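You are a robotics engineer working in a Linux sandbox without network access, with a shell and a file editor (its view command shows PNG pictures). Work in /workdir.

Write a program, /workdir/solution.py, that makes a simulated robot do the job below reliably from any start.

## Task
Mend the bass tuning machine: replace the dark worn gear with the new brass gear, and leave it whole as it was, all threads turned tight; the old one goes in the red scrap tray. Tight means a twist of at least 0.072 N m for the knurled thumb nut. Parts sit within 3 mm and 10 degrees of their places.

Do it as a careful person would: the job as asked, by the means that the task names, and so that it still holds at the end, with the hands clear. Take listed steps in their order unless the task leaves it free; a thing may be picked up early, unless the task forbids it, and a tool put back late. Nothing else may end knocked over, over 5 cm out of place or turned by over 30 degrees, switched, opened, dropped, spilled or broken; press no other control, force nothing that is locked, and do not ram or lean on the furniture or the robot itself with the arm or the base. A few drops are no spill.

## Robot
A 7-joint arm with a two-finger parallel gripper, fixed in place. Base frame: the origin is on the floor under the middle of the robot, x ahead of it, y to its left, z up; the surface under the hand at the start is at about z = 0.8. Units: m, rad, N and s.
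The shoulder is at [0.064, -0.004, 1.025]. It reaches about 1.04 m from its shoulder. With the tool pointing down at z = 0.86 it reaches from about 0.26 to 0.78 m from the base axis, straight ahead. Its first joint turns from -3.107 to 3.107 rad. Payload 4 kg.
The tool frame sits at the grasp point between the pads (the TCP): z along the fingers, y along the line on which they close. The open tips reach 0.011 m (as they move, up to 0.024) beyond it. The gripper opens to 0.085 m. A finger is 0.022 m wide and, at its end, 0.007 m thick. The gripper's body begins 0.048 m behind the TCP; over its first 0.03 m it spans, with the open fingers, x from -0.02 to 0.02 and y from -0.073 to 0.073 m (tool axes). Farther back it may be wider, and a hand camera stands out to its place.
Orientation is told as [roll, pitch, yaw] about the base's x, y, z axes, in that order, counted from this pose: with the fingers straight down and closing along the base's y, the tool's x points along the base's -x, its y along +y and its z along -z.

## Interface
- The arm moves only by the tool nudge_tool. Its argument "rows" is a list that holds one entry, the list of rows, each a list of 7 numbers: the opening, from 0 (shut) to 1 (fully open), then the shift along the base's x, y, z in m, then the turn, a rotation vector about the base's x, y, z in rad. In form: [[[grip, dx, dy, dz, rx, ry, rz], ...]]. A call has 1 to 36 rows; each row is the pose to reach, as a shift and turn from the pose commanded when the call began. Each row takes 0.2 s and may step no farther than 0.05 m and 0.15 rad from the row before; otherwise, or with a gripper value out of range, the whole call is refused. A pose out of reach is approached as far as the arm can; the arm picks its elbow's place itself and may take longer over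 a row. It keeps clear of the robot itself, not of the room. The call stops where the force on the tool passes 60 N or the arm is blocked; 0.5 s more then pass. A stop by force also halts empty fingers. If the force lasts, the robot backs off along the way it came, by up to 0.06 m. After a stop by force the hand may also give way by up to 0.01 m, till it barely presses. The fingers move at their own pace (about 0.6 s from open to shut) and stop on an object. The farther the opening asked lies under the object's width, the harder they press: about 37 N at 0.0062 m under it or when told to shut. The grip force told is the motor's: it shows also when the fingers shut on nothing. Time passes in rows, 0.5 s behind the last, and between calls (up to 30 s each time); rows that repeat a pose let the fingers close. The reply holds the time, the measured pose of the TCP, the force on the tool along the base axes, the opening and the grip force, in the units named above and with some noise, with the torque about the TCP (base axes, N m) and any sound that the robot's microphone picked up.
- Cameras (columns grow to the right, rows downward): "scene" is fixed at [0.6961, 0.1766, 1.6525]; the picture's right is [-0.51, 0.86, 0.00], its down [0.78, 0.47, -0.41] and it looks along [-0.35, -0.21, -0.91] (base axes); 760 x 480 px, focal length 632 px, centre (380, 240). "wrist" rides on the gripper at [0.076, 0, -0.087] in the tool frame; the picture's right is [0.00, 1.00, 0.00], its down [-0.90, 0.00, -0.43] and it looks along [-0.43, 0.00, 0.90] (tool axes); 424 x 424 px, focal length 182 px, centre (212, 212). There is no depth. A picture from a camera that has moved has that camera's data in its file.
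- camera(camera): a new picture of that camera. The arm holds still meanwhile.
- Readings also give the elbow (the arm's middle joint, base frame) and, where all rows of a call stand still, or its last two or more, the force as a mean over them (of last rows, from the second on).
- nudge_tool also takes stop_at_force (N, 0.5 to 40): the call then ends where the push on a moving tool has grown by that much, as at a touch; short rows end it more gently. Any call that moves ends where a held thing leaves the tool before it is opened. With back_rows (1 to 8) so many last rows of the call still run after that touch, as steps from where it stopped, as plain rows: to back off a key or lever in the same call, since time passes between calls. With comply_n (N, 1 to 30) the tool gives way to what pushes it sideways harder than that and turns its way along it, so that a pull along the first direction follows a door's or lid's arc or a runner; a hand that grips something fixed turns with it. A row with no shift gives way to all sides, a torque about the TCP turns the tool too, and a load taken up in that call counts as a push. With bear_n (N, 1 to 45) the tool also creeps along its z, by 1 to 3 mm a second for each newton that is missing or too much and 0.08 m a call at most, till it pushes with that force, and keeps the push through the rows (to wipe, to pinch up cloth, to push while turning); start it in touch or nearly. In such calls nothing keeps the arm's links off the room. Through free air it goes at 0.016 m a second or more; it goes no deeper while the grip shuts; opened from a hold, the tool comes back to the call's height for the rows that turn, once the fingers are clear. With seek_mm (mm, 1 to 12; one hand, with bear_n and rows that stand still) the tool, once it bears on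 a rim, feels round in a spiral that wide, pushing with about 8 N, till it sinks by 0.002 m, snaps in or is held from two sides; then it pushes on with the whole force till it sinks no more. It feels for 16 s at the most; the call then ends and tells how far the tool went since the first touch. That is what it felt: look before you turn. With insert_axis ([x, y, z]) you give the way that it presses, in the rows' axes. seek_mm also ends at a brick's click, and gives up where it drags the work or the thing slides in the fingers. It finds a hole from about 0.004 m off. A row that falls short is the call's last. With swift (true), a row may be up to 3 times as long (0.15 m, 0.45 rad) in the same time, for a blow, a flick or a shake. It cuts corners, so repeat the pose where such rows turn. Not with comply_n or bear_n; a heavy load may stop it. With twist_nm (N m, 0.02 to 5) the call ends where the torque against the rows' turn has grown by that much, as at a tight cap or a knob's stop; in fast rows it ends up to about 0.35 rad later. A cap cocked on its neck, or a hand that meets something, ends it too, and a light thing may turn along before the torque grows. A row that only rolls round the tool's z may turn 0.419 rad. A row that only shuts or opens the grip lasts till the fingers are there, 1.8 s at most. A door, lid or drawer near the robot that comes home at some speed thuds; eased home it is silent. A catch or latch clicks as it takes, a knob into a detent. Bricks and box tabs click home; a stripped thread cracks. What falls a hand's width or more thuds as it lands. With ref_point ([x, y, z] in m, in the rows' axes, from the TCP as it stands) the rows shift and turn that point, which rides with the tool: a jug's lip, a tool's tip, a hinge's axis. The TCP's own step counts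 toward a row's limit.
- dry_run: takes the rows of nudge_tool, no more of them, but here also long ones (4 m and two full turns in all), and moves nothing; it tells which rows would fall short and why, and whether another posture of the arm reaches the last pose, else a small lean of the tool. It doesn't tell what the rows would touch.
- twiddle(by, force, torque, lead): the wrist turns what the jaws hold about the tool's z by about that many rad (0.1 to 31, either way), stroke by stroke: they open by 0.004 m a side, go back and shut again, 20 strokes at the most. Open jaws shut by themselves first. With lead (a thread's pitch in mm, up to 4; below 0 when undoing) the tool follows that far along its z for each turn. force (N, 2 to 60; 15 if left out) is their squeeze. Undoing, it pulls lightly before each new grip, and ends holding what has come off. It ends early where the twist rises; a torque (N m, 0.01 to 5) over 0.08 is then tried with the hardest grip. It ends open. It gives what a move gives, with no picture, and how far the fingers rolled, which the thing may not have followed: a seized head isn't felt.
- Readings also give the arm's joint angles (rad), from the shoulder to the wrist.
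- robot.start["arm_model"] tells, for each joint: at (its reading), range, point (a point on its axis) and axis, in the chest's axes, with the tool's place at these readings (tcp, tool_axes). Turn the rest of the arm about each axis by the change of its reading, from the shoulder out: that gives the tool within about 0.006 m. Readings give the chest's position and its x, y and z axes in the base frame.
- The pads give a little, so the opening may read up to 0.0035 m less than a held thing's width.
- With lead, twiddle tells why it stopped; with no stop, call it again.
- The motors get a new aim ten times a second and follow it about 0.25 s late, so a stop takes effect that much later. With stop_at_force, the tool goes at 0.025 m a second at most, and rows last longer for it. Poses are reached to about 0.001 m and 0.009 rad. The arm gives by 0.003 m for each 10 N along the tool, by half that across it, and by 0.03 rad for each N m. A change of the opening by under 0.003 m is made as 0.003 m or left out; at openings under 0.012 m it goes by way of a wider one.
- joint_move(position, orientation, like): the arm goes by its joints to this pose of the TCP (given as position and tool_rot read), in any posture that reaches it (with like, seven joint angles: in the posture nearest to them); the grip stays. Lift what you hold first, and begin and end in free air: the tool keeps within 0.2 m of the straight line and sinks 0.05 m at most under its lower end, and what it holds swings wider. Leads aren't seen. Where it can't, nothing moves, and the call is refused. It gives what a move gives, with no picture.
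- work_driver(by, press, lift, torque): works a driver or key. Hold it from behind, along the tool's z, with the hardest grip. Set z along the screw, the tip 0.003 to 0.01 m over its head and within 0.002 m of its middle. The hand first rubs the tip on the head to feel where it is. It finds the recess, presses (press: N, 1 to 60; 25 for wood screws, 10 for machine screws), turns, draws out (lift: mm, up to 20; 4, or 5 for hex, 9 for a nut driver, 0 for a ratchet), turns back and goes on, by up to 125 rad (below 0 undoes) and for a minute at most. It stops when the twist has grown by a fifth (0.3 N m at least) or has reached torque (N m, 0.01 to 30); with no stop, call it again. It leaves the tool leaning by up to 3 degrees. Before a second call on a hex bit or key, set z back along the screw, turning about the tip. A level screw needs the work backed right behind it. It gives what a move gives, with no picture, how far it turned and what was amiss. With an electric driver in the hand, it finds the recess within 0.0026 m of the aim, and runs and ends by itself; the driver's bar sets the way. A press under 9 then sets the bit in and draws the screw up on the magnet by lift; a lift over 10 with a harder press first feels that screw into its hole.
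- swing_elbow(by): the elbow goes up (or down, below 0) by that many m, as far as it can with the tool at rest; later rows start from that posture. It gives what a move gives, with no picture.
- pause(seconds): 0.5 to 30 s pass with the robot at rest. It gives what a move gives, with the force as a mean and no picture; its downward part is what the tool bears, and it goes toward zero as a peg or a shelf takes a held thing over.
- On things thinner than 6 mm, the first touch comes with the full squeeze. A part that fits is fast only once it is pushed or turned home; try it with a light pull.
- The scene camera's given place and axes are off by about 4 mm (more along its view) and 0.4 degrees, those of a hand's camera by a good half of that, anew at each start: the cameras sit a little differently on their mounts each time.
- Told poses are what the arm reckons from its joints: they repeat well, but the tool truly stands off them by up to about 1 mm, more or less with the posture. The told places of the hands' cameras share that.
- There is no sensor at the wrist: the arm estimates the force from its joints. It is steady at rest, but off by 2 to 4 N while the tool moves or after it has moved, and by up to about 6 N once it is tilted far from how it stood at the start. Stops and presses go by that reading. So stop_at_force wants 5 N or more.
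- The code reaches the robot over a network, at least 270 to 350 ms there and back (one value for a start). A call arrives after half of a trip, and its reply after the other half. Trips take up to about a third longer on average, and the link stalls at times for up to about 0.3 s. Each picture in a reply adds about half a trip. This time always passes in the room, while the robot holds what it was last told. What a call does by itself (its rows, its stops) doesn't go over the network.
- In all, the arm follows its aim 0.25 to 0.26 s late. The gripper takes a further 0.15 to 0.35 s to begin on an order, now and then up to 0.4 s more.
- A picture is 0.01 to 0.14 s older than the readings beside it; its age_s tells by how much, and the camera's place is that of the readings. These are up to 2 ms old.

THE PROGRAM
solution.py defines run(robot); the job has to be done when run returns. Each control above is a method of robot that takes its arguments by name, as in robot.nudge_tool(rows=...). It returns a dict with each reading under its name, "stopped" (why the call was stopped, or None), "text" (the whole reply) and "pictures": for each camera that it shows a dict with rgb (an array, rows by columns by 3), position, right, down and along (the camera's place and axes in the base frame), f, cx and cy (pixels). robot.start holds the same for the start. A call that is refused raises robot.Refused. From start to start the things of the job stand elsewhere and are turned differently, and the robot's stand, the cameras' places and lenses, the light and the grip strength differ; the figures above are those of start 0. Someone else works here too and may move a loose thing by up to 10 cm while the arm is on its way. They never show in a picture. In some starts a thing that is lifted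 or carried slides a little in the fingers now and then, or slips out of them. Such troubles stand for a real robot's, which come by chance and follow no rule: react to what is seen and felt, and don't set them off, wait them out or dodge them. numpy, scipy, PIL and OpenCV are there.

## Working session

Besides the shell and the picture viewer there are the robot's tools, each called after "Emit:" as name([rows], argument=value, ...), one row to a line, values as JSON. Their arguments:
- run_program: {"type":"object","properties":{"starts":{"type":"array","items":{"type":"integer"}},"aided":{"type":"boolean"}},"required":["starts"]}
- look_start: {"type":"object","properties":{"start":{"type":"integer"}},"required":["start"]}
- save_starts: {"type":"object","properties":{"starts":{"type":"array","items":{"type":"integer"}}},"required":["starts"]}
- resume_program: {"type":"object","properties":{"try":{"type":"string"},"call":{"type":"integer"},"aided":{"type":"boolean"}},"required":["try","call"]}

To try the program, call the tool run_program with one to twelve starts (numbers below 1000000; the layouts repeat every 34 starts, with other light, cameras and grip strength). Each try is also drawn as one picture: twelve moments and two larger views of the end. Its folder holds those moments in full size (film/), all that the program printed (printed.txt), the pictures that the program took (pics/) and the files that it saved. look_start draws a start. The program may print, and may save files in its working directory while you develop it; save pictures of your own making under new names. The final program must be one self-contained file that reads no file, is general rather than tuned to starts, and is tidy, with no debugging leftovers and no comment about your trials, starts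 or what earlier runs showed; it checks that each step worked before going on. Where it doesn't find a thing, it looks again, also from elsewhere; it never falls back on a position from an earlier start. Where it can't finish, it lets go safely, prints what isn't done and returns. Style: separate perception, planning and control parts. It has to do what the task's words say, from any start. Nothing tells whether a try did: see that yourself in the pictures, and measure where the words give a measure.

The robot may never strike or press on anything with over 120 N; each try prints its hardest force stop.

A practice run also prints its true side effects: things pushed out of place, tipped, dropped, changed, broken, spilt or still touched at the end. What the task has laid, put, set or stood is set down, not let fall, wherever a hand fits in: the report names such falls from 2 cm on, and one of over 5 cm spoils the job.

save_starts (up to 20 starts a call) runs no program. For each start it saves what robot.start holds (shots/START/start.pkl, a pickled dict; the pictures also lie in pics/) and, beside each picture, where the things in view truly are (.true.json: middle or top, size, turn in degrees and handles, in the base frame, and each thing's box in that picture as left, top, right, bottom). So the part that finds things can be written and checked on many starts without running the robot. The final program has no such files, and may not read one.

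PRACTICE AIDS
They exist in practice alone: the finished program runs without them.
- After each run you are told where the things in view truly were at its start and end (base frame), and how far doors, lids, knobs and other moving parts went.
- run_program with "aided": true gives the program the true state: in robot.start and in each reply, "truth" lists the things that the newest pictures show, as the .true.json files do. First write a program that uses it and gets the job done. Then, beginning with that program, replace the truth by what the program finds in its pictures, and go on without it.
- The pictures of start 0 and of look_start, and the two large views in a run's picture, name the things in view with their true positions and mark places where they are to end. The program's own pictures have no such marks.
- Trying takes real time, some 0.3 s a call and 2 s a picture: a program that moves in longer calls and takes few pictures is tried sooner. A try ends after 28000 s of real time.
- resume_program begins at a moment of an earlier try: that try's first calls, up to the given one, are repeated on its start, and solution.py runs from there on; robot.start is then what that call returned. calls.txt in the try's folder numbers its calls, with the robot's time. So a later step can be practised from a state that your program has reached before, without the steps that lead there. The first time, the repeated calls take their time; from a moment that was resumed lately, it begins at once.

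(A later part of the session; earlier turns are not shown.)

Emit:
run_program(starts=[112,113,114,115,116,117,118,119,120,121,122,123])

```text
start 112: the program ran to its end; ended at 739 s after 189 calls; force stops 0; side effects: none; picture: runs/033_start112/film.png
truly, at the start (base frame, m): new brass gear middle [0.801, -0.297, 0.805], turned -9.0 degrees; white thrust washer middle [0.715, -0.13, 0.856], turned -90.0 degrees; knurled thumb nut middle [0.715, -0.13, 0.864], turned -90.0 degrees; dark worn gear middle [0.715, -0.13, 0.848], turned -90.0 degrees; scrap top [0.729, 0.075, 0.804], turned -80.0 degrees
truly, at the end (base frame, m): new brass gear middle [0.715, -0.13, 0.848], turned 179.0 degrees; white thrust washer middle [0.715, -0.13, 0.856], turned -69.0 degrees; knurled thumb nut middle [0.715, -0.13, 0.864], turned 24.0 degrees; dark worn gear middle [0.731, 0.069, 0.808], turned -90.0 degrees; scrap top [0.729, 0.075, 0.804], turned -80.0 degrees; third tuning peg middle [0.798, -0.033, 0.833], turned to -0.0 degrees (shut 0.0, open 360.0); second tuning peg middle [0.798, 0.001, 0.833], turned to -0.0 degrees (shut 0.0, open 360.0); red scrap tray middle [0.729, 0.075, 0.81], turned -80.0 degrees; first tuning peg middle [0.798, 0.035, 0.833], turned to -0.0 degrees (shut 0.0, open 360.0); black test probe middle [0.845, -0.17, 0.806], turned -90.0 degrees; red test probe middle [0.845, -0.25, 0.806], turned -90.0 degrees; nine volt battery middle [0.798, -0.35, 0.808], turned -180.0 degrees; sixth tuning peg middle [0.902, -0.033, 0.833], turned to 0.0 degrees (shut 0.0, open 360.0); fifth tuning peg middle [0.902, 0.001, 0.833], turned to 0.0 degrees (shut 0.0, open 360.0); fourth tuning peg middle [0.902, 0.035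, 0.833], turned to 0.0 degrees (shut 0.0, open 360.0); cork-faced neck rest middle [0.85, 0.15, 0.818], turned -90.0 degrees
truly, parts that move: third tuning peg turns from 0 (shut) to 360 (open) degrees: -0 at the start, -0 to -0 on the way, -0 at the end; second tuning peg turns from 0 (shut) to 360 (open) degrees: -0 at the start, -0 to -0 on the way, -0 at the end; first tuning peg turns from 0 (shut) to 360 (open) degrees: -0 at the start, -0 to -0 on the way, -0 at the end; sixth tuning peg turns from 0 (shut) to 360 (open) degrees: 0 at the start, 0 to 0 on the way, 0 at the end; fifth tuning peg turns from 0 (shut) to 360 (open) degrees: 0 at the start, 0 to 0 on the way, 0 at the end; fourth tuning peg turns from 0 (shut) to 360 (open) degrees: 0 at the start, 0 to 0 on the way, 0 at the end; first string post turns from 0 (shut) to 360 (open) degrees: -0 at the start, -0 to -0 on the way, -0 at the end; sixth string post turns from 0 (shut) to 360 (open) degrees: 0 at the start, 0 to 0 on the way, 0 at the end
Done: the brass gear is in, the nut is tight and the worn gear lies in the tray.

start 113: the program ran to its end; ended at 800 s after 201 calls; force stops 0; side effects: none; picture: runs/033_start113/film.png
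truly, at the start (base frame, m): new brass gear middle [0.646, 0.3, 0.805], turned 114.0 degrees; white thrust washer middle [0.562, 0.379, 0.856], turned -45.0 degrees; knurled thumb nut middle [0.562, 0.379, 0.864], turned -45.0 degrees; dark worn gear middle [0.562, 0.379, 0.848], turned -45.0 degrees; scrap top [0.436, 0.506, 0.804], turned -30.0 degrees
truly, at the end (base frame, m): new brass gear middle [0.562, 0.379, 0.848], turned 133.0 degrees; white thrust washer middle [0.562, 0.378, 0.856], turned 33.0 degrees; knurled thumb nut middle [0.562, 0.379, 0.864], turned -38.0 degrees; dark worn gear middle [0.438, 0.506, 0.808], turned -45.0 degrees; scrap top [0.436, 0.506, 0.804], turned -30.0 degrees; third tuning peg middle [0.552, 0.506, 0.833], turned to -0.0 degrees (shut 0.0, open 360.0); red scrap tray middle [0.436, 0.506, 0.81], turned -30.0 degrees; second tuning peg middle [0.528, 0.53, 0.833], turned to -0.0 degrees (shut 0.0, open 360.0); first tuning peg middle [0.504, 0.554, 0.833], turned to -0.0 degrees (shut 0.0, open 360.0); black test probe middle [0.682, 0.442, 0.806], turned -45.0 degrees; red test probe middle [0.739, 0.386, 0.806], turned -45.0 degrees; nine volt battery middle [0.776, 0.282, 0.808], turned -135.0 degrees; sixth tuning peg middle [0.625, 0.579, 0.833], turned to 0.0 degrees (shut 0.0, open 360.0); fifth tuning peg middle [0.601, 0.603, 0.833], turned to 0.0 degrees (shut 0.0, open 360.0); fourth tuning peg middle [0.577, 0.627, 0.833], turned to 0.0 degrees (shut 0.0, open 360.0); cork-faced neck rest middle [0.459, 0.672, 0.818], turned -45.0 degrees
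truly, parts that move: third tuning peg turns from 0 (shut) to 360 (open) degrees: -0 at the start, -0 to -0 on the way, -0 at the end; second tuning peg turns from 0 (shut) to 360 (open) degrees: -0 at the start, -0 to -0 on the way, -0 at the end; first tuning peg turns from 0 (shut) to 360 (open) degrees: -0 at the start, -0 to -0 on the way, -0 at the end; sixth tuning peg turns from 0 (shut) to 360 (open) degrees: 0 at the start, 0 to 0 on the way, 0 at the end; fifth tuning peg turns from 0 (shut) to 360 (open) degrees: 0 at the start, 0 to 0 on the way, 0 at the end; fourth tuning peg turns from 0 (shut) to 360 (open) degrees: 0 at the start, 0 to 0 on the way, 0 at the end; third string post turns from 0 (shut) to 360 (open) degrees: -0 at the start, -0 to -0 on the way, -0 at the end; sixth string post turns from 0 (shut) to 360 (open) degrees: 0 at the start, 0 to 0 on the way, 0 at the end
The washer got away; finding it again.
Done: the brass gear is in, the nut is tight and the worn gear lies in the tray.

start 114: the program ran to its end; ended at 724 s after 179 calls; force stops 0; side effects: none; picture: runs/033_start114/film.png
truly, at the start (base frame, m): new brass gear middle [0.505, -0.035, 0.805], turned -133.0 degrees; knurled thumb nut middle [0.615, 0.02, 0.864], turned -90.0 degrees; dark worn gear middle [0.615, 0.02, 0.848], turned -90.0 degrees; scrap top [0.634, 0.247, 0.804], turned -69.0 degrees; third tuning peg middle [0.698, 0.117, 0.833], turned to -0.0 degrees (shut 0.0, open 360.0); second tuning peg middle [0.698, 0.151, 0.833], turned to -0.0 degrees (shut 0.0, open 360.0); nine volt battery middle [0.698, -0.2, 0.808], turned 180.0 degrees; black test probe middle [0.745, -0.02, 0.806], turned -90.0 degrees;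 first tuning peg middle [0.698, 0.185, 0.833], turned to -0.0 degrees (shut 0.0, open 360.0); red test probe middle [0.745, -0.1, 0.806], turned -90.0 degrees; red scrap tray middle [0.634, 0.247, 0.81], turned -69.0 degrees
truly, at the end (base frame, m): new brass gear middle [0.615, 0.019, 0.848], turned -91.0 degrees; white thrust washer middle [0.615, 0.02, 0.856], turned -116.0 degrees; knurled thumb nut middle [0.615, 0.02, 0.864], turned -125.0 degrees; dark worn gear middle [0.629, 0.258, 0.808], turned -90.0 degrees; scrap top [0.634, 0.247, 0.804], turned -69.0 degrees; third tuning peg middle [0.698, 0.117, 0.833], turned to -0.0 degrees (shut 0.0, open 360.0); second tuning peg middle [0.698, 0.151, 0.833], turned to -0.0 degrees (shut 0.0, open 360.0); first tuning peg middle [0.698, 0.185, 0.833], turned to -0.0 degrees (shut 0.0, open 360.0); red scrap tray middle [0.634, 0.247, 0.81], turned -69.0 degrees; black test probe middle [0.745, -0.02, 0.806], turned -90.0 degrees; red test probe middle [0.745, -0.1, 0.806], turned -90.0 degrees; nine volt battery middle [0.698, -0.2, 0.808], turned 180.0 degrees; sixth tuning peg middle [0.802, 0.117, 0.833], turned to 0.0 degrees (shut 0.0, open 360.0); fifth tuning peg middle [0.802, 0.151, 0.833], turned to 0.0 degrees (shut 0.0, open 360.0); fourth tuning peg middle [0.802, 0.185, 0.833], turned to 0.0 degrees (shut 0.0, open 360.0); cork-faced neck rest middle [0.75, 0.3, 0.818], turned -90.0 degrees
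truly, parts that move: third tuning peg turns from 0 (shut) to 360 (open) degrees: -0 at the start, -0 to -0 on the way, -0 at the end; second tuning peg turns from 0 (shut) to 360 (open) degrees: -0 at the start, -0 to -0 on the way, -0 at the end; first tuning peg turns from 0 (shut) to 360 (open) degrees: -0 at the start, -0 to -0 on the way, -0 at the end; sixth tuning peg turns from 0 (shut) to 360 (open) degrees: 0 at the start, 0 to 0 on the way, 0 at the end; fifth tuning peg turns from 0 (shut) to 360 (open) degrees: 0 at the start, 0 to 0 on the way, 0 at the end; fourth tuning peg turns from 0 (shut) to 360 (open) degrees: 0 at the start, 0 to 0 on the way, 0 at the end; third string post turns from 0 (shut) to 360 (open) degrees: -0 at the start, -0 to -0 on the way, -0 at the end; second string post turns from 0 (shut) to 360 (open) degrees: -0 at the start, -0 to -0 on the way, -0 at the end
Done: the brass gear is in, the nut is tight and the worn gear lies in the tray.

start 115: the program ran to its end; ended at 711 s after 177 calls; force stops 0; side effects: none; picture: runs/033_start115/film.png
truly, at the start (base frame, m): new brass gear middle [0.568, 0.02, 0.805], turned 0.0 degrees; white thrust washer middle [0.665, 0.02, 0.856], turned -90.0 degrees; knurled thumb nut middle [0.665, 0.02, 0.864], turned -90.0 degrees; dark worn gear middle [0.665, 0.02, 0.848], turned -90.0 degrees; scrap top [0.673, 0.164, 0.804], turned -111.0 degrees; white index card middle [0.73, -0.34, 0.8], turned -90.0 degrees; nine volt battery middle [0.748, -0.2, 0.808], turned -180.0 degrees
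truly, at the end (base frame, m): new brass gear middle [0.665, 0.02, 0.848], turned 0.0 degrees; white thrust washer middle [0.666, 0.02, 0.856], turned -102.0 degrees; knurled thumb nut middle [0.665, 0.02, 0.864], turned 26.0 degrees; dark worn gear middle [0.675, 0.165, 0.808], turned -90.0 degrees; scrap top [0.673, 0.164, 0.804], turned -111.0 degrees; red scrap tray middle [0.673, 0.164, 0.81], turned -111.0 degrees; third tuning peg middle [0.748, 0.117, 0.833], turned to -0.0 degrees (shut 0.0, open 360.0); second tuning peg middle [0.748, 0.151, 0.833], turned to -0.0 degrees (shut 0.0, open 360.0); first tuning peg middle [0.748, 0.185, 0.833], turned to -0.0 degrees (shut 0.0, open 360.0); black test probe middle [0.795, -0.02, 0.806], turned -90.0 degrees; red test probe middle [0.795, -0.1, 0.806], turned -90.0 degrees; nine volt battery middle [0.748, -0.2, 0.808], turned -180.0 degrees; sixth tuning peg middle [0.852, 0.117, 0.833], turned to 0.0 degrees (shut 0.0, open 360.0); fifth tuning peg middle [0.852, 0.151, 0.833], turned to 0.0 degrees (shut 0.0, open 360.0); fourth tuning peg middle [0.852, 0.185, 0.833], turned to 0.0 degrees (shut 0.0, open 360.0); cork-faced neck rest middle [0.8, 0.3, 0.818], turned -90.0 degrees
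truly, parts that move: third tuning peg turns from 0 (shut) to 360 (open) degrees: -0 at the start, -0 to -0 on the way, -0 at the end; second tuning peg turns from 0 (shut) to 360 (open) degrees: -0 at the start, -0 to -0 on the way, -0 at the end; sixth tuning peg turns from 0 (shut) to 360 (open) degrees: 0 at the start, 0 to 0 on the way, 0 at the end; first tuning peg turns from 0 (shut) to 360 (open) degrees: -0 at the start, -0 to -0 on the way, -0 at the end; fifth tuning peg turns from 0 (shut) to 360 (open) degrees: 0 at the start, 0 to 0 on the way, 0 at the end; fourth tuning peg turns from 0 (shut) to 360 (open) degrees: 0 at the start, 0 to 0 on the way, 0 at the end; third string post turns from 0 (shut) to 360 (open) degrees: -0 at the start, -0 to -0 on the way, -0 at the end; second string post turns from 0 (shut) to 360 (open) degrees: -0 at the start, -0 to -0 on the way, -0 at the end
Done: the brass gear is in, the nut is tight and the worn gear lies in the tray.

start 116: the program ran to its end; ended at 716 s after 177 calls; force stops 0; side effects: none; picture: runs/033_start116/film.png
truly, at the start (base frame, m): new brass gear middle [0.501, 0.065, 0.805], turned 170.0 degrees; knurled thumb nut middle [0.615, 0.07, 0.864], turned -90.0 degrees; dark worn gear middle [0.615, 0.07, 0.848], turned -90.0 degrees; scrap top [0.695, 0.194, 0.804], turned -82.0 degrees; first tuning peg middle [0.698, 0.235, 0.833], turned to -0.0 degrees (shut 0.0, open 360.0); second tuning peg middle [0.698, 0.201, 0.833], turned to -0.0 degrees (shut 0.0, open 360.0); third tuning peg middle [0.698, 0.167, 0.833], turned to -0.0 degrees (shut 0.0, open 360.0); red scrap tray middle [0.695, 0.194, 0.81], turned -82.0 degrees
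truly, at the end (base frame, m): new brass gear middle [0.615, 0.07, 0.848], turned 178.0 degrees; white thrust washer middle [0.615, 0.07, 0.856], turned -88.0 degrees; knurled thumb nut middle [0.615, 0.07, 0.864], turned 52.0 degrees; dark worn gear middle [0.672, 0.208, 0.808], turned -89.0 degrees; scrap top [0.695, 0.194, 0.804], turned -82.0 degrees; third tuning peg middle [0.698, 0.167, 0.833], turned to -0.0 degrees (shut 0.0, open 360.0); second tuning peg middle [0.698, 0.201, 0.833], turned to -0.0 degrees (shut 0.0, open 360.0); red scrap tray middle [0.695, 0.194, 0.81], turned -82.0 degrees; first tuning peg middle [0.698, 0.235, 0.833], turned to -0.0 degrees (shut 0.0, open 360.0); black test probe middle [0.745, 0.03, 0.806], turned -90.0 degrees; red test probe middle [0.745, -0.05, 0.806], turned -90.0 degrees; nine volt battery middle [0.698, -0.15, 0.808], turned 180.0 degrees; sixth tuning peg middle [0.802, 0.167, 0.833], turned to 0.0 degrees (shut 0.0, open 360.0); fifth tuning peg middle [0.802, 0.201, 0.833], turned to 0.0 degrees (shut 0.0, open 360.0); fourth tuning peg middle [0.802, 0.235, 0.833], turned to 0.0 degrees (shut 0.0, open 360.0)
truly, parts that move: first tuning peg turns from 0 (shut) to 360 (open) degrees: -0 at the start, -0 to -0 on the way, -0 at the end; second tuning peg turns from 0 (shut) to 360 (open) degrees: -0 at the start, -0 to -0 on the way, -0 at the end; third tuning peg turns from 0 (shut) to 360 (open) degrees: -0 at the start, -0 to -0 on the way, -0 at the end; sixth tuning peg turns from 0 (shut) to 360 (open) degrees: 0 at the start, 0 to 0 on the way, 0 at the end; fifth tuning peg turns from 0 (shut) to 360 (open) degrees: 0 at the start, 0 to 0 on the way, 0 at the end; fourth tuning peg turns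 from 0 (shut) to 360 (open) degrees: 0 at the start, 0 to 0 on the way, 0 at the end; third string post turns from 0 (shut) to 360 (open) degrees: -0 at the start, -0 to -0 on the way, -0 at the end; second string post turns from 0 (shut) to 360 (open) degrees: -0 at the start, -0 to -0 on the way, -0 at the end
Done: the brass gear is in, the nut is tight and the worn gear lies in the tray.

start 117: the program ran to its end; ended at 724 s after 168 calls; force stops 0; side effects: none; picture: runs/033_start117/film.png
truly, at the start (base frame, m): new brass gear middle [0.63, -0.267, 0.805], turned 136.0 degrees; white thrust washer middle [0.715, -0.18, 0.856], turned -90.0 degrees; knurled thumb nut middle [0.715, -0.18, 0.864], turned -90.0 degrees; dark worn gear middle [0.715, -0.18, 0.848], turned -90.0 degrees; scrap top [0.706, 0.001, 0.804], turned -59.0 degrees
truly, at the end (base frame, m): new brass gear middle [0.715, -0.18, 0.848], turned 180.0 degrees; white thrust washer middle [0.715, -0.18, 0.856], turned -78.0 degrees; knurled thumb nut middle [0.715, -0.18, 0.864], turned 45.0 degrees; dark worn gear middle [0.708, 0.001, 0.808], turned -89.0 degrees; scrap top [0.706, 0.001, 0.804], turned -59.0 degrees; third tuning peg middle [0.798, -0.083, 0.833], turned to -0.0 degrees (shut 0.0, open 360.0); red scrap tray middle [0.706, 0.001, 0.81], turned -59.0 degrees; second tuning peg middle [0.798, -0.049, 0.833], turned to -0.0 degrees (shut 0.0, open 360.0); first tuning peg middle [0.798, -0.015, 0.833], turned to -0.0 degrees (shut 0.0, open 360.0); black test probe middle [0.845, -0.22, 0.806], turned -90.0 degrees; red test probe middle [0.845, -0.3, 0.806], turned -90.0 degrees; nine volt battery middle [0.798, -0.4, 0.808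], turned 180.0 degrees; sixth tuning peg middle [0.902, -0.083, 0.833], turned to 0.0 degrees (shut 0.0, open 360.0); fifth tuning peg middle [0.902, -0.049, 0.833], turned to 0.0 degrees (shut 0.0, open 360.0)
truly, parts that move: third tuning peg turns from 0 (shut) to 360 (open) degrees: -0 at the start, -0 to -0 on the way, -0 at the end; second tuning peg turns from 0 (shut) to 360 (open) degrees: -0 at the start, -0 to -0 on the way, -0 at the end; first tuning peg turns from 0 (shut) to 360 (open) degrees: -0 at the start, -0 to -0 on the way, -0 at the end; sixth tuning peg turns from 0 (shut) to 360 (open) degrees: 0 at the start, 0 to 0 on the way, 0 at the end; fifth tuning peg turns from 0 (shut) to 360 (open) degrees: 0 at the start, 0 to 0 on the way, 0 at the end; first string post turns from 0 (shut) to 360 (open) degrees: -0 at the start, -0 to -0 on the way, -0 at the end; sixth string post turns from 0 (shut) to 360 (open) degrees: 0 at the start, 0 to 0 on the way, 0 at the end; second string post turns from 0 (shut) to 360 (open) degrees: -0 at the start, -0 to -0 on the way, -0 at the end
Done: the brass gear is in, the nut is tight and the worn gear lies in the tray.

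start 118: the program ran to its end; ended at 722 s after 172 calls; force stops 0; side effects: none; picture: runs/033_start118/film.png
truly, at the start (base frame, m): new brass gear middle [0.454, -0.352, 0.805], turned 137.0 degrees; knurled thumb nut middle [0.565, -0.13, 0.864], turned -90.0 degrees; dark worn gear middle [0.565, -0.13, 0.848], turned -90.0 degrees; scrap top [0.582, 0.052, 0.804], turned -105.0 degrees; nine volt battery middle [0.648, -0.35, 0.808], turned 180.0 degrees; third tuning peg middle [0.648, -0.033, 0.833], turned to -0.0 degrees (shut 0.0, open 360.0); red test probe middle [0.695, -0.25, 0.806], turned -90.0 degrees; black test probe middle [0.695, -0.17, 0.806], turned -90.0 degrees
truly, at the end (base frame, m): new brass gear middle [0.565, -0.13, 0.848], turned 177.0 degrees; white thrust washer middle [0.565, -0.13, 0.856], turned -89.0 degrees; knurled thumb nut middle [0.565, -0.13, 0.864], turned -104.0 degrees; dark worn gear middle [0.582, 0.052, 0.808], turned -91.0 degrees; scrap top [0.582, 0.052, 0.804], turned -105.0 degrees; third tuning peg middle [0.648, -0.033, 0.833], turned to -0.0 degrees (shut 0.0, open 360.0); second tuning peg middle [0.648, 0.001, 0.833], turned to -0.0 degrees (shut 0.0, open 360.0); red scrap tray middle [0.582, 0.052, 0.81], turned -105.0 degrees; first tuning peg middle [0.648, 0.035, 0.833], turned to -0.0 degrees (shut 0.0, open 360.0); black test probe middle [0.695, -0.17, 0.806], turned -90.0 degrees; red test probe middle [0.695, -0.25, 0.806], turned -90.0 degrees; nine volt battery middle [0.648, -0.35, 0.808], turned 180.0 degrees; sixth tuning peg middle [0.752, -0.033, 0.833], turned to 0.0 degrees (shut 0.0, open 360.0); fifth tuning peg middle [0.752, 0.001, 0.833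], turned to 0.0 degrees (shut 0.0, open 360.0); fourth tuning peg middle [0.752, 0.035, 0.833], turned to 0.0 degrees (shut 0.0, open 360.0); cork-faced neck rest middle [0.7, 0.15, 0.818], turned -90.0 degrees
truly, parts that move: third tuning peg turns from 0 (shut) to 360 (open) degrees: -0 at the start, -0 to -0 on the way, -0 at the end; second tuning peg turns from 0 (shut) to 360 (open) degrees: -0 at the start, -0 to -0 on the way, -0 at the end; first tuning peg turns from 0 (shut) to 360 (open) degrees: -0 at the start, -0 to -0 on the way, -0 at the end; sixth tuning peg turns from 0 (shut) to 360 (open) degrees: 0 at the start, 0 to 0 on the way, 0 at the end; fifth tuning peg turns from 0 (shut) to 360 (open) degrees: 0 at the start, 0 to 0 on the way, 0 at the end; fourth tuning peg turns from 0 (shut) to 360 (open) degrees: 0 at the start, 0 to 0 on the way, 0 at the end; first string post turns from 0 (shut) to 360 (open) degrees: -0 at the start, -0 to -0 on the way, -0 at the end; sixth string post turns from 0 (shut) to 360 (open) degrees: 0 at the start, 0 to 0 on the way, 0 at the end
Done: the brass gear is in, the nut is tight and the worn gear lies in the tray.

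start 119: the program ran to its end; ended at 765 s after 201 calls; force stops 0; side effects: none; picture: runs/033_start119/film.png
truly, at the start (base frame, m): new brass gear middle [0.522, -0.298, 0.805], turned -7.0 degrees; white thrust washer middle [0.615, -0.08, 0.856], turned -90.0 degrees; knurled thumb nut middle [0.615, -0.08, 0.864], turned -90.0 degrees; dark worn gear middle [0.615, -0.08, 0.848], turned -90.0 degrees; scrap top [0.658, 0.063, 0.804], turned -58.0 degrees; first tuning peg middle [0.698, 0.085, 0.833], turned to -0.0 degrees (shut 0.0, open 360.0); red scrap tray middle [0.658, 0.063, 0.81], turned -58.0 degrees; second tuning peg middle [0.698, 0.051, 0.833], turned to -0.0 degrees (shut 0.0, open 360.0)
truly, at the end (base frame, m): new brass gear middle [0.615, -0.08, 0.848], turned -3.0 degrees; white thrust washer middle [0.615, -0.08, 0.856], turned -61.0 degrees; knurled thumb nut middle [0.615, -0.08, 0.864], turned -91.0 degrees; dark worn gear middle [0.651, 0.071, 0.808], turned -90.0 degrees; scrap top [0.658, 0.063, 0.804], turned -58.0 degrees; third tuning peg middle [0.698, 0.017, 0.833], turned to -0.0 degrees (shut 0.0, open 360.0); red scrap tray middle [0.658, 0.063, 0.81], turned -58.0 degrees; second tuning peg middle [0.698, 0.051, 0.833], turned to -0.0 degrees (shut 0.0, open 360.0); first tuning peg middle [0.698, 0.085, 0.833], turned to -0.0 degrees (shut 0.0, open 360.0); nine volt battery middle [0.698, -0.3, 0.808], turned 180.0 degrees; sixth tuning peg middle [0.802, 0.017, 0.833], turned to 0.0 degrees (shut 0.0, open 360.0); fifth tuning peg middle [0.802, 0.051, 0.833], turned to 0.0 degrees (shut 0.0, open 360.0); fourth tuning peg middle [0.802, 0.085, 0.833], turned to 0.0 degrees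 (shut 0.0, open 360.0); cork-faced neck rest middle [0.75, 0.2, 0.818], turned -90.0 degrees
truly, parts that move: first tuning peg turns from 0 (shut) to 360 (open) degrees: -0 at the start, -0 to -0 on the way, -0 at the end; second tuning peg turns from 0 (shut) to 360 (open) degrees: -0 at the start, -0 to -0 on the way, -0 at the end; third tuning peg turns from 0 (shut) to 360 (open) degrees: -0 at the start, -0 to -0 on the way, -0 at the end; sixth tuning peg turns from 0 (shut) to 360 (open) degrees: 0 at the start, 0 to 0 on the way, 0 at the end; fifth tuning peg turns from 0 (shut) to 360 (open) degrees: 0 at the start, 0 to 0 on the way, 0 at the end; fourth tuning peg turns from 0 (shut) to 360 (open) degrees: 0 at the start, 0 to 0 on the way, 0 at the end; third string post turns from 0 (shut) to 360 (open) degrees: -0 at the start, -0 to -0 on the way, -0 at the end; sixth string post turns from 0 (shut) to 360 (open) degrees: 0 at the start, 0 to 0 on the way, 0 at the end
Done: the brass gear is in, the nut is tight and the worn gear lies in the tray.

start 120: the program ran to its end; ended at 745 s after 193 calls; force stops 0; side effects: none; picture: runs/033_start120/film.png
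truly, at the start (base frame, m): new brass gear middle [0.452, -0.262, 0.805], turned -180.0 degrees; knurled thumb nut middle [0.615, -0.08, 0.864], turned -90.0 degrees; dark worn gear middle [0.615, -0.08, 0.848], turned -90.0 degrees; scrap top [0.7, 0.049, 0.804], turned -108.0 degrees; nine volt battery middle [0.698, -0.3, 0.808], turned 180.0 degrees
truly, at the end (base frame, m): new brass gear middle [0.615, -0.081, 0.848], turned 180.0 degrees; white thrust washer middle [0.615, -0.081, 0.856], turned -77.0 degrees; knurled thumb nut middle [0.615, -0.08, 0.864], turned 14.0 degrees; dark worn gear middle [0.672, 0.027, 0.808], turned -89.0 degrees; scrap top [0.7, 0.049, 0.804], turned -108.0 degrees; third tuning peg middle [0.698, 0.017, 0.833], turned to -0.0 degrees (shut 0.0, open 360.0); second tuning peg middle [0.698, 0.051, 0.833], turned to -0.0 degrees (shut 0.0, open 360.0); first tuning peg middle [0.698, 0.085, 0.833], turned to -0.0 degrees (shut 0.0, open 360.0); red scrap tray middle [0.7, 0.049, 0.81], turned -108.0 degrees; black test probe middle [0.745, -0.12, 0.806], turned -90.0 degrees; red test probe middle [0.745, -0.2, 0.806], turned -90.0 degrees; nine volt battery middle [0.698, -0.3, 0.808], turned 180.0 degrees; sixth tuning peg middle [0.802, 0.017, 0.833], turned to 0.0 degrees (shut 0.0, open 360.0); fifth tuning peg middle [0.802, 0.051, 0.833], turned to 0.0 degrees (shut 0.0, open 360.0); fourth tuning peg middle [0.802, 0.085, 0.833], turned to 0.0 degrees (shut 0.0, open 360.0); cork-faced neck rest middle [0.75, 0.2, 0.818], turned -90.0 degrees
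truly, parts that move: third tuning peg turns from 0 (shut) to 360 (open) degrees: -0 at the start, -0 to -0 on the way, -0 at the end; second tuning peg turns from 0 (shut) to 360 (open) degrees: -0 at the start, -0 to -0 on the way, -0 at the end; first tuning peg turns from 0 (shut) to 360 (open) degrees: -0 at the start, -0 to -0 on the way, -0 at the end; sixth tuning peg turns from 0 (shut) to 360 (open) degrees: 0 at the start, 0 to 0 on the way, 0 at the end; fifth tuning peg turns from 0 (shut) to 360 (open) degrees: 0 at the start, 0 to 0 on the way, 0 at the end; fourth tuning peg turns from 0 (shut) to 360 (open) degrees: 0 at the start, 0 to 0 on the way, 0 at the end; third string post turns from 0 (shut) to 360 (open) degrees: -0 at the start, -0 to -0 on the way, -0 at the end; sixth string post turns from 0 (shut) to 360 (open) degrees: 0 at the start, 0 to 0 on the way, 0 at the end
The washer got away; finding it again.
Done: the brass gear is in, the nut is tight and the worn gear lies in the tray.

start 121: the program ran to its end; ended at 719 s after 178 calls; force stops 0; side effects: none; picture: runs/033_start121/film.png
truly, at the start (base frame, m): new brass gear middle [0.628, 0.012, 0.805], turned -177.0 degrees; knurled thumb nut middle [0.715, 0.02, 0.864], turned -90.0 degrees; dark worn gear middle [0.715, 0.02, 0.848], turned -90.0 degrees; scrap top [0.704, 0.186, 0.804], turned -72.0 degrees
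truly, at the end (base frame, m): new brass gear middle [0.715, 0.02, 0.848], turned 179.0 degrees; white thrust washer middle [0.716, 0.02, 0.856], turned -104.0 degrees; knurled thumb nut middle [0.715, 0.02, 0.864], turned 23.0 degrees; dark worn gear middle [0.705, 0.185, 0.808], turned -90.0 degrees; scrap top [0.704, 0.186, 0.804], turned -72.0 degrees; red scrap tray middle [0.704, 0.186, 0.81], turned -72.0 degrees; third tuning peg middle [0.798, 0.117, 0.833], turned to -0.0 degrees (shut 0.0, open 360.0); second tuning peg middle [0.798, 0.151, 0.833], turned to -0.0 degrees (shut 0.0, open 360.0); first tuning peg middle [0.798, 0.185, 0.833], turned to -0.0 degrees (shut 0.0, open 360.0); black test probe middle [0.845, -0.02, 0.806], turned -90.0 degrees; red test probe middle [0.845, -0.1, 0.806], turned -90.0 degrees; nine volt battery middle [0.798, -0.2, 0.808], turned 180.0 degrees
truly, parts that move: third tuning peg turns from 0 (shut) to 360 (open) degrees: -0 at the start, -0 to -0 on the way, -0 at the end; second tuning peg turns from 0 (shut) to 360 (open) degrees: -0 at the start, -0 to -0 on the way, -0 at the end; first tuning peg turns from 0 (shut) to 360 (open) degrees: -0 at the start, -0 to -0 on the way, -0 at the end; control plate tone knob turns from 0 (shut) to 300 (open) degrees: 0 at the start, 0 to 0 on the way, 0 at the end; third string post turns from 0 (shut) to 360 (open) degrees: -0 at the start, -0 to -0 on the way, -0 at the end; second string post turns from 0 (shut) to 360 (open) degrees: -0 at the start, -0 to -0 on the way, -0 at the end; sixth string post turns from 0 (shut) to 360 (open) degrees: 0 at the start, 0 to 0 on the way, 0 at the end; fifth string post turns from 0 (shut) to 360 (open) degrees: 0 at the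 start, 0 to 0 on the way, 0 at the end
Done: the brass gear is in, the nut is tight and the worn gear lies in the tray.

start 122: the program ran to its end; ended at 974 s after 291 calls; force stops 0; side effects: none; picture: runs/033_start122/film.png
truly, at the start (base frame, m): new brass gear middle [0.538, -0.124, 0.805], turned 10.0 degrees; knurled thumb nut middle [0.665, -0.03, 0.864], turned -90.0 degrees; dark worn gear middle [0.665, -0.03, 0.848], turned -90.0 degrees; scrap top [0.652, 0.259, 0.804], turned -90.0 degrees
truly, at the end (base frame, m): new brass gear middle [0.665, -0.03, 0.848], turned -3.0 degrees; white thrust washer middle [0.664, -0.03, 0.856], turned -55.0 degrees; knurled thumb nut middle [0.665, -0.03, 0.864], turned -136.0 degrees; dark worn gear middle [0.651, 0.259, 0.808], turned 95.0 degrees; scrap top [0.652, 0.259, 0.804], turned -90.0 degrees; third tuning peg middle [0.748, 0.067, 0.833], turned to -0.0 degrees (shut 0.0, open 360.0); second tuning peg middle [0.748, 0.101, 0.833], turned to -0.0 degrees (shut 0.0, open 360.0); first tuning peg middle [0.748, 0.135, 0.833], turned to -0.0 degrees (shut 0.0, open 360.0); black test probe middle [0.795, -0.07, 0.806], turned -90.0 degrees; red test probe middle [0.795, -0.15, 0.806], turned -90.0 degrees; red scrap tray middle [0.652, 0.259, 0.81], turned -90.0 degrees; nine volt battery middle [0.748, -0.25, 0.808], turned 180.0 degrees; sixth tuning peg middle [0.852, 0.067, 0.833], turned to 0.0 degrees (shut 0.0, open 360.0); fifth tuning peg middle [0.852, 0.101, 0.833], turned to 0.0 degrees (shut 0.0, open 360.0); fourth tuning peg middle [0.852, 0.135, 0.833], turned to 0.0 degrees (shut 0.0, open 360.0); cork-faced neck rest middle [0.8, 0.25, 0.818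], turned -90.0 degrees
truly, parts that move: third tuning peg turns from 0 (shut) to 360 (open) degrees: -0 at the start, -0 to -0 on the way, -0 at the end; second tuning peg turns from 0 (shut) to 360 (open) degrees: -0 at the start, -0 to -0 on the way, -0 at the end; first tuning peg turns from 0 (shut) to 360 (open) degrees: -0 at the start, -0 to -0 on the way, -0 at the end; sixth tuning peg turns from 0 (shut) to 360 (open) degrees: 0 at the start, 0 to 0 on the way, 0 at the end; fifth tuning peg turns from 0 (shut) to 360 (open) degrees: 0 at the start, 0 to 0 on the way, 0 at the end; fourth tuning peg turns from 0 (shut) to 360 (open) degrees: 0 at the start, 0 to 0 on the way, 0 at the end; third string post turns from 0 (shut) to 360 (open) degrees: -0 at the start, -0 to -0 on the way, -0 at the end; sixth string post turns from 0 (shut) to 360 (open) degrees: 0 at the start, 0 to 0 on the way, 0 at the end
The washer got away; finding it again.
The washer got away; finding it again.
The worn gear got away; finding it again.
The worn gear got away; finding it again.
Done: the brass gear is in, the nut is tight and the worn gear lies in the tray.

start 123: the program ran to its end; ended at 695 s after 169 calls; force stops 0; side effects: none; picture: runs/033_start123/film.png
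truly, at the start (base frame, m): new brass gear middle [0.432, -0.06, 0.805], turned -72.0 degrees; white thrust washer middle [0.565, -0.03, 0.856], turned -90.0 degrees; knurled thumb nut middle [0.565, -0.03, 0.864], turned -90.0 degrees; dark worn gear middle [0.565, -0.03, 0.848], turned -90.0 degrees; scrap top [0.61, 0.114, 0.804], turned -99.0 degrees; third tuning peg middle [0.648, 0.067, 0.833], turned to -0.0 degrees (shut 0.0, open 360.0); second tuning peg middle [0.648, 0.101, 0.833], turned to -0.0 degrees (shut 0.0, open 360.0); red scrap tray middle [0.61, 0.114, 0.81], turned -99.0 degrees; black test probe middle [0.695, -0.07, 0.806], turned -90.0 degrees; red test probe middle [0.695, -0.15, 0.806], turned -90.0 degrees; first tuning peg middle [0.648, 0.135, 0.833], turned to -0.0 degrees (shut 0.0, open 360.0); sixth tuning peg middle [0.752, 0.067, 0.833], turned to 0.0 degrees (shut 0.0, open 360.0); fifth tuning peg middle [0.752, 0.101, 0.833], turned to 0.0 degrees (shut 0.0, open 360.0); cream spare pickup middle [0.74, -0.26, 0.807], turned -82.0 degrees; fourth tuning peg middle [0.752, 0.135, 0.833], turned to 0.0 degrees (shut 0.0, open 360.0); white index card middle [0.63, -0.39, 0.8], turned -90.0 degrees
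truly, at the end (base frame, m): new brass gear middle [0.565, -0.03, 0.848], turned -93.0 degrees; white thrust washer middle [0.565, -0.031, 0.856], turned -75.0 degrees; knurled thumb nut middle [0.565, -0.03, 0.864], turned 61.0 degrees; dark worn gear middle [0.603, 0.098, 0.808], turned -90.0 degrees; scrap top [0.609, 0.114, 0.804], turned -99.0 degrees; third tuning peg middle [0.648, 0.067, 0.833], turned to -0.0 degrees (shut 0.0, open 360.0); red scrap tray middle [0.609, 0.114, 0.81], turned -99.0 degrees; second tuning peg middle [0.648, 0.101, 0.833], turned to -0.0 degrees (shut 0.0, open 360.0); first tuning peg middle [0.648, 0.135, 0.833], turned to -0.0 degrees (shut 0.0, open 360.0); black test probe middle [0.695, -0.07, 0.806], turned -90.0 degrees; red test probe middle [0.695, -0.15, 0.806], turned -90.0 degrees; sixth tuning peg middle [0.752, 0.067, 0.833], turned to 0.0 degrees (shut 0.0, open 360.0); fifth tuning peg middle [0.752, 0.101, 0.833], turned to 0.0 degrees (shut 0.0, open 360.0); fourth tuning peg middle [0.752, 0.135, 0.833], turned to 0.0 degrees (shut 0.0, open 360.0); cork-faced neck rest middle [0.7, 0.25, 0.818], turned -90.0 degrees
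truly, parts that move: third tuning peg turns from 0 (shut) to 360 (open) degrees: -0 at the start, -0 to -0 on the way, -0 at the end; second tuning peg turns from 0 (shut) to 360 (open) degrees: -0 at the start, -0 to -0 on the way, -0 at the end; first tuning peg turns from 0 (shut) to 360 (open) degrees: -0 at the start, -0 to -0 on the way, -0 at the end; sixth tuning peg turns from 0 (shut) to 360 (open) degrees: 0 at the start, 0 to 0 on the way, 0 at the end; fifth tuning peg turns from 0 (shut) to 360 (open) degrees: 0 at the start, 0 to 0 on the way, 0 at the end; fourth tuning peg turns from 0 (shut) to 360 (open) degrees: 0 at the start, 0 to 0 on the way, 0 at the end; third string post turns from 0 (shut) to 360 (open) degrees: -0 at the start, -0 to -0 on the way, -0 at the end; sixth string post turns from 0 (shut) to 360 (open) degrees: 0 at the start, 0 to 0 on the way, 0 at the end
Done: the brass gear is in, the nut is tight and the worn gear lies in the tray.
```

```bash
cd /workdir/runs/033_start122; grep -n pause calls.txt; ls pics | grep png | tr '\n' ' '; echo; awk '$1>=48 && $1<=175' calls.txt | awk '{printf "%s:%s ", $1, substr($4,1,3)}'
```

```text
55:55 322.3 s pause
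78:78 365.4 s pause
118:118 445.6 s pause
162:162 543.3 s pause
000_scene.png 000_wrist.png 003_scene.png 007_wrist.png 010_wrist.png 012_wrist.png 022_wrist.png 024_wrist.png 047_wrist.png 067_wrist.png 078_wrist.png 081_wrist.png 085_wrist.png 104_wrist.png 106_wrist.png 110_wrist.png 119_wrist.png 148_wrist.png 150_wrist.png 163_wrist.png 173_wrist.png 177_wrist.png 196_wrist.png 198_wrist.png 202_wrist.png 210_wrist.png 213_wrist.png 220_wrist.png 222_wrist.png 227_wrist.png 232_wrist.png 236_wrist.png 250_wrist.png 254_wrist.png 259_wrist.png 263_wrist.png 276_wrist.png 280_wrist.png 284_wrist.png 286_wrist.png 291_wrist.png 296_wrist.png 300_wrist.png 
48:nud 49:nud 50:nud 51:nud 52:nud 53:cam 54:nud 55:pau 56:nud 57:nud 58:nud 59:nud 60:nud 61:nud 62:nud 63:cam 64:nud 65:cam 66:nud 67:nud 68:nud 69:cam 70:nud 71:nud 72:nud 73:nud 74:nud 75:nud 76:nud 77:nud 78:pau 79:nud 80:nud 81:nud 82:nud 83:nud 84:nud 85:nud 86:cam 87:nud 88:cam 89:nud 90:nud 91:nud 92:cam 93:nud 94:nud 95:nud 96:nud 97:nud 98:nud 99:nud 100:cam 101:nud 102:nud 103:nud 104:nud 105:nud 106:nud 107:nud 108:nud 109:nud 110:nud 111:nud 112:nud 113:nud 114:nud 115:nud 116:nud 117:nud 118:pau 119:nud 120:nud 121:nud 122:nud 123:nud 124:nud 125:nud 126:nud 127:cam 128:nud 129:cam 130:nud 131:nud 132:nud 133:nud 134:nud 135:nud 136:nud 137:nud 138:nud 139:nud 140:nud 141:cam 142:nud 143:nud 144:nud 145:nud 146:nud 147:nud 148:nud 149:nud 150:cam 151:nud 152:nud 153:nud 154:cam 155:nud 156:nud 157:nud 158:nud 159:nud 160:nud 161:nud 162:pau 163:nud 164:nud 165:nud 166:nud 167:nud 168:nud 169:nud 170:nud 171:cam 172:nud 173:cam 174:nud 175:nud 
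```

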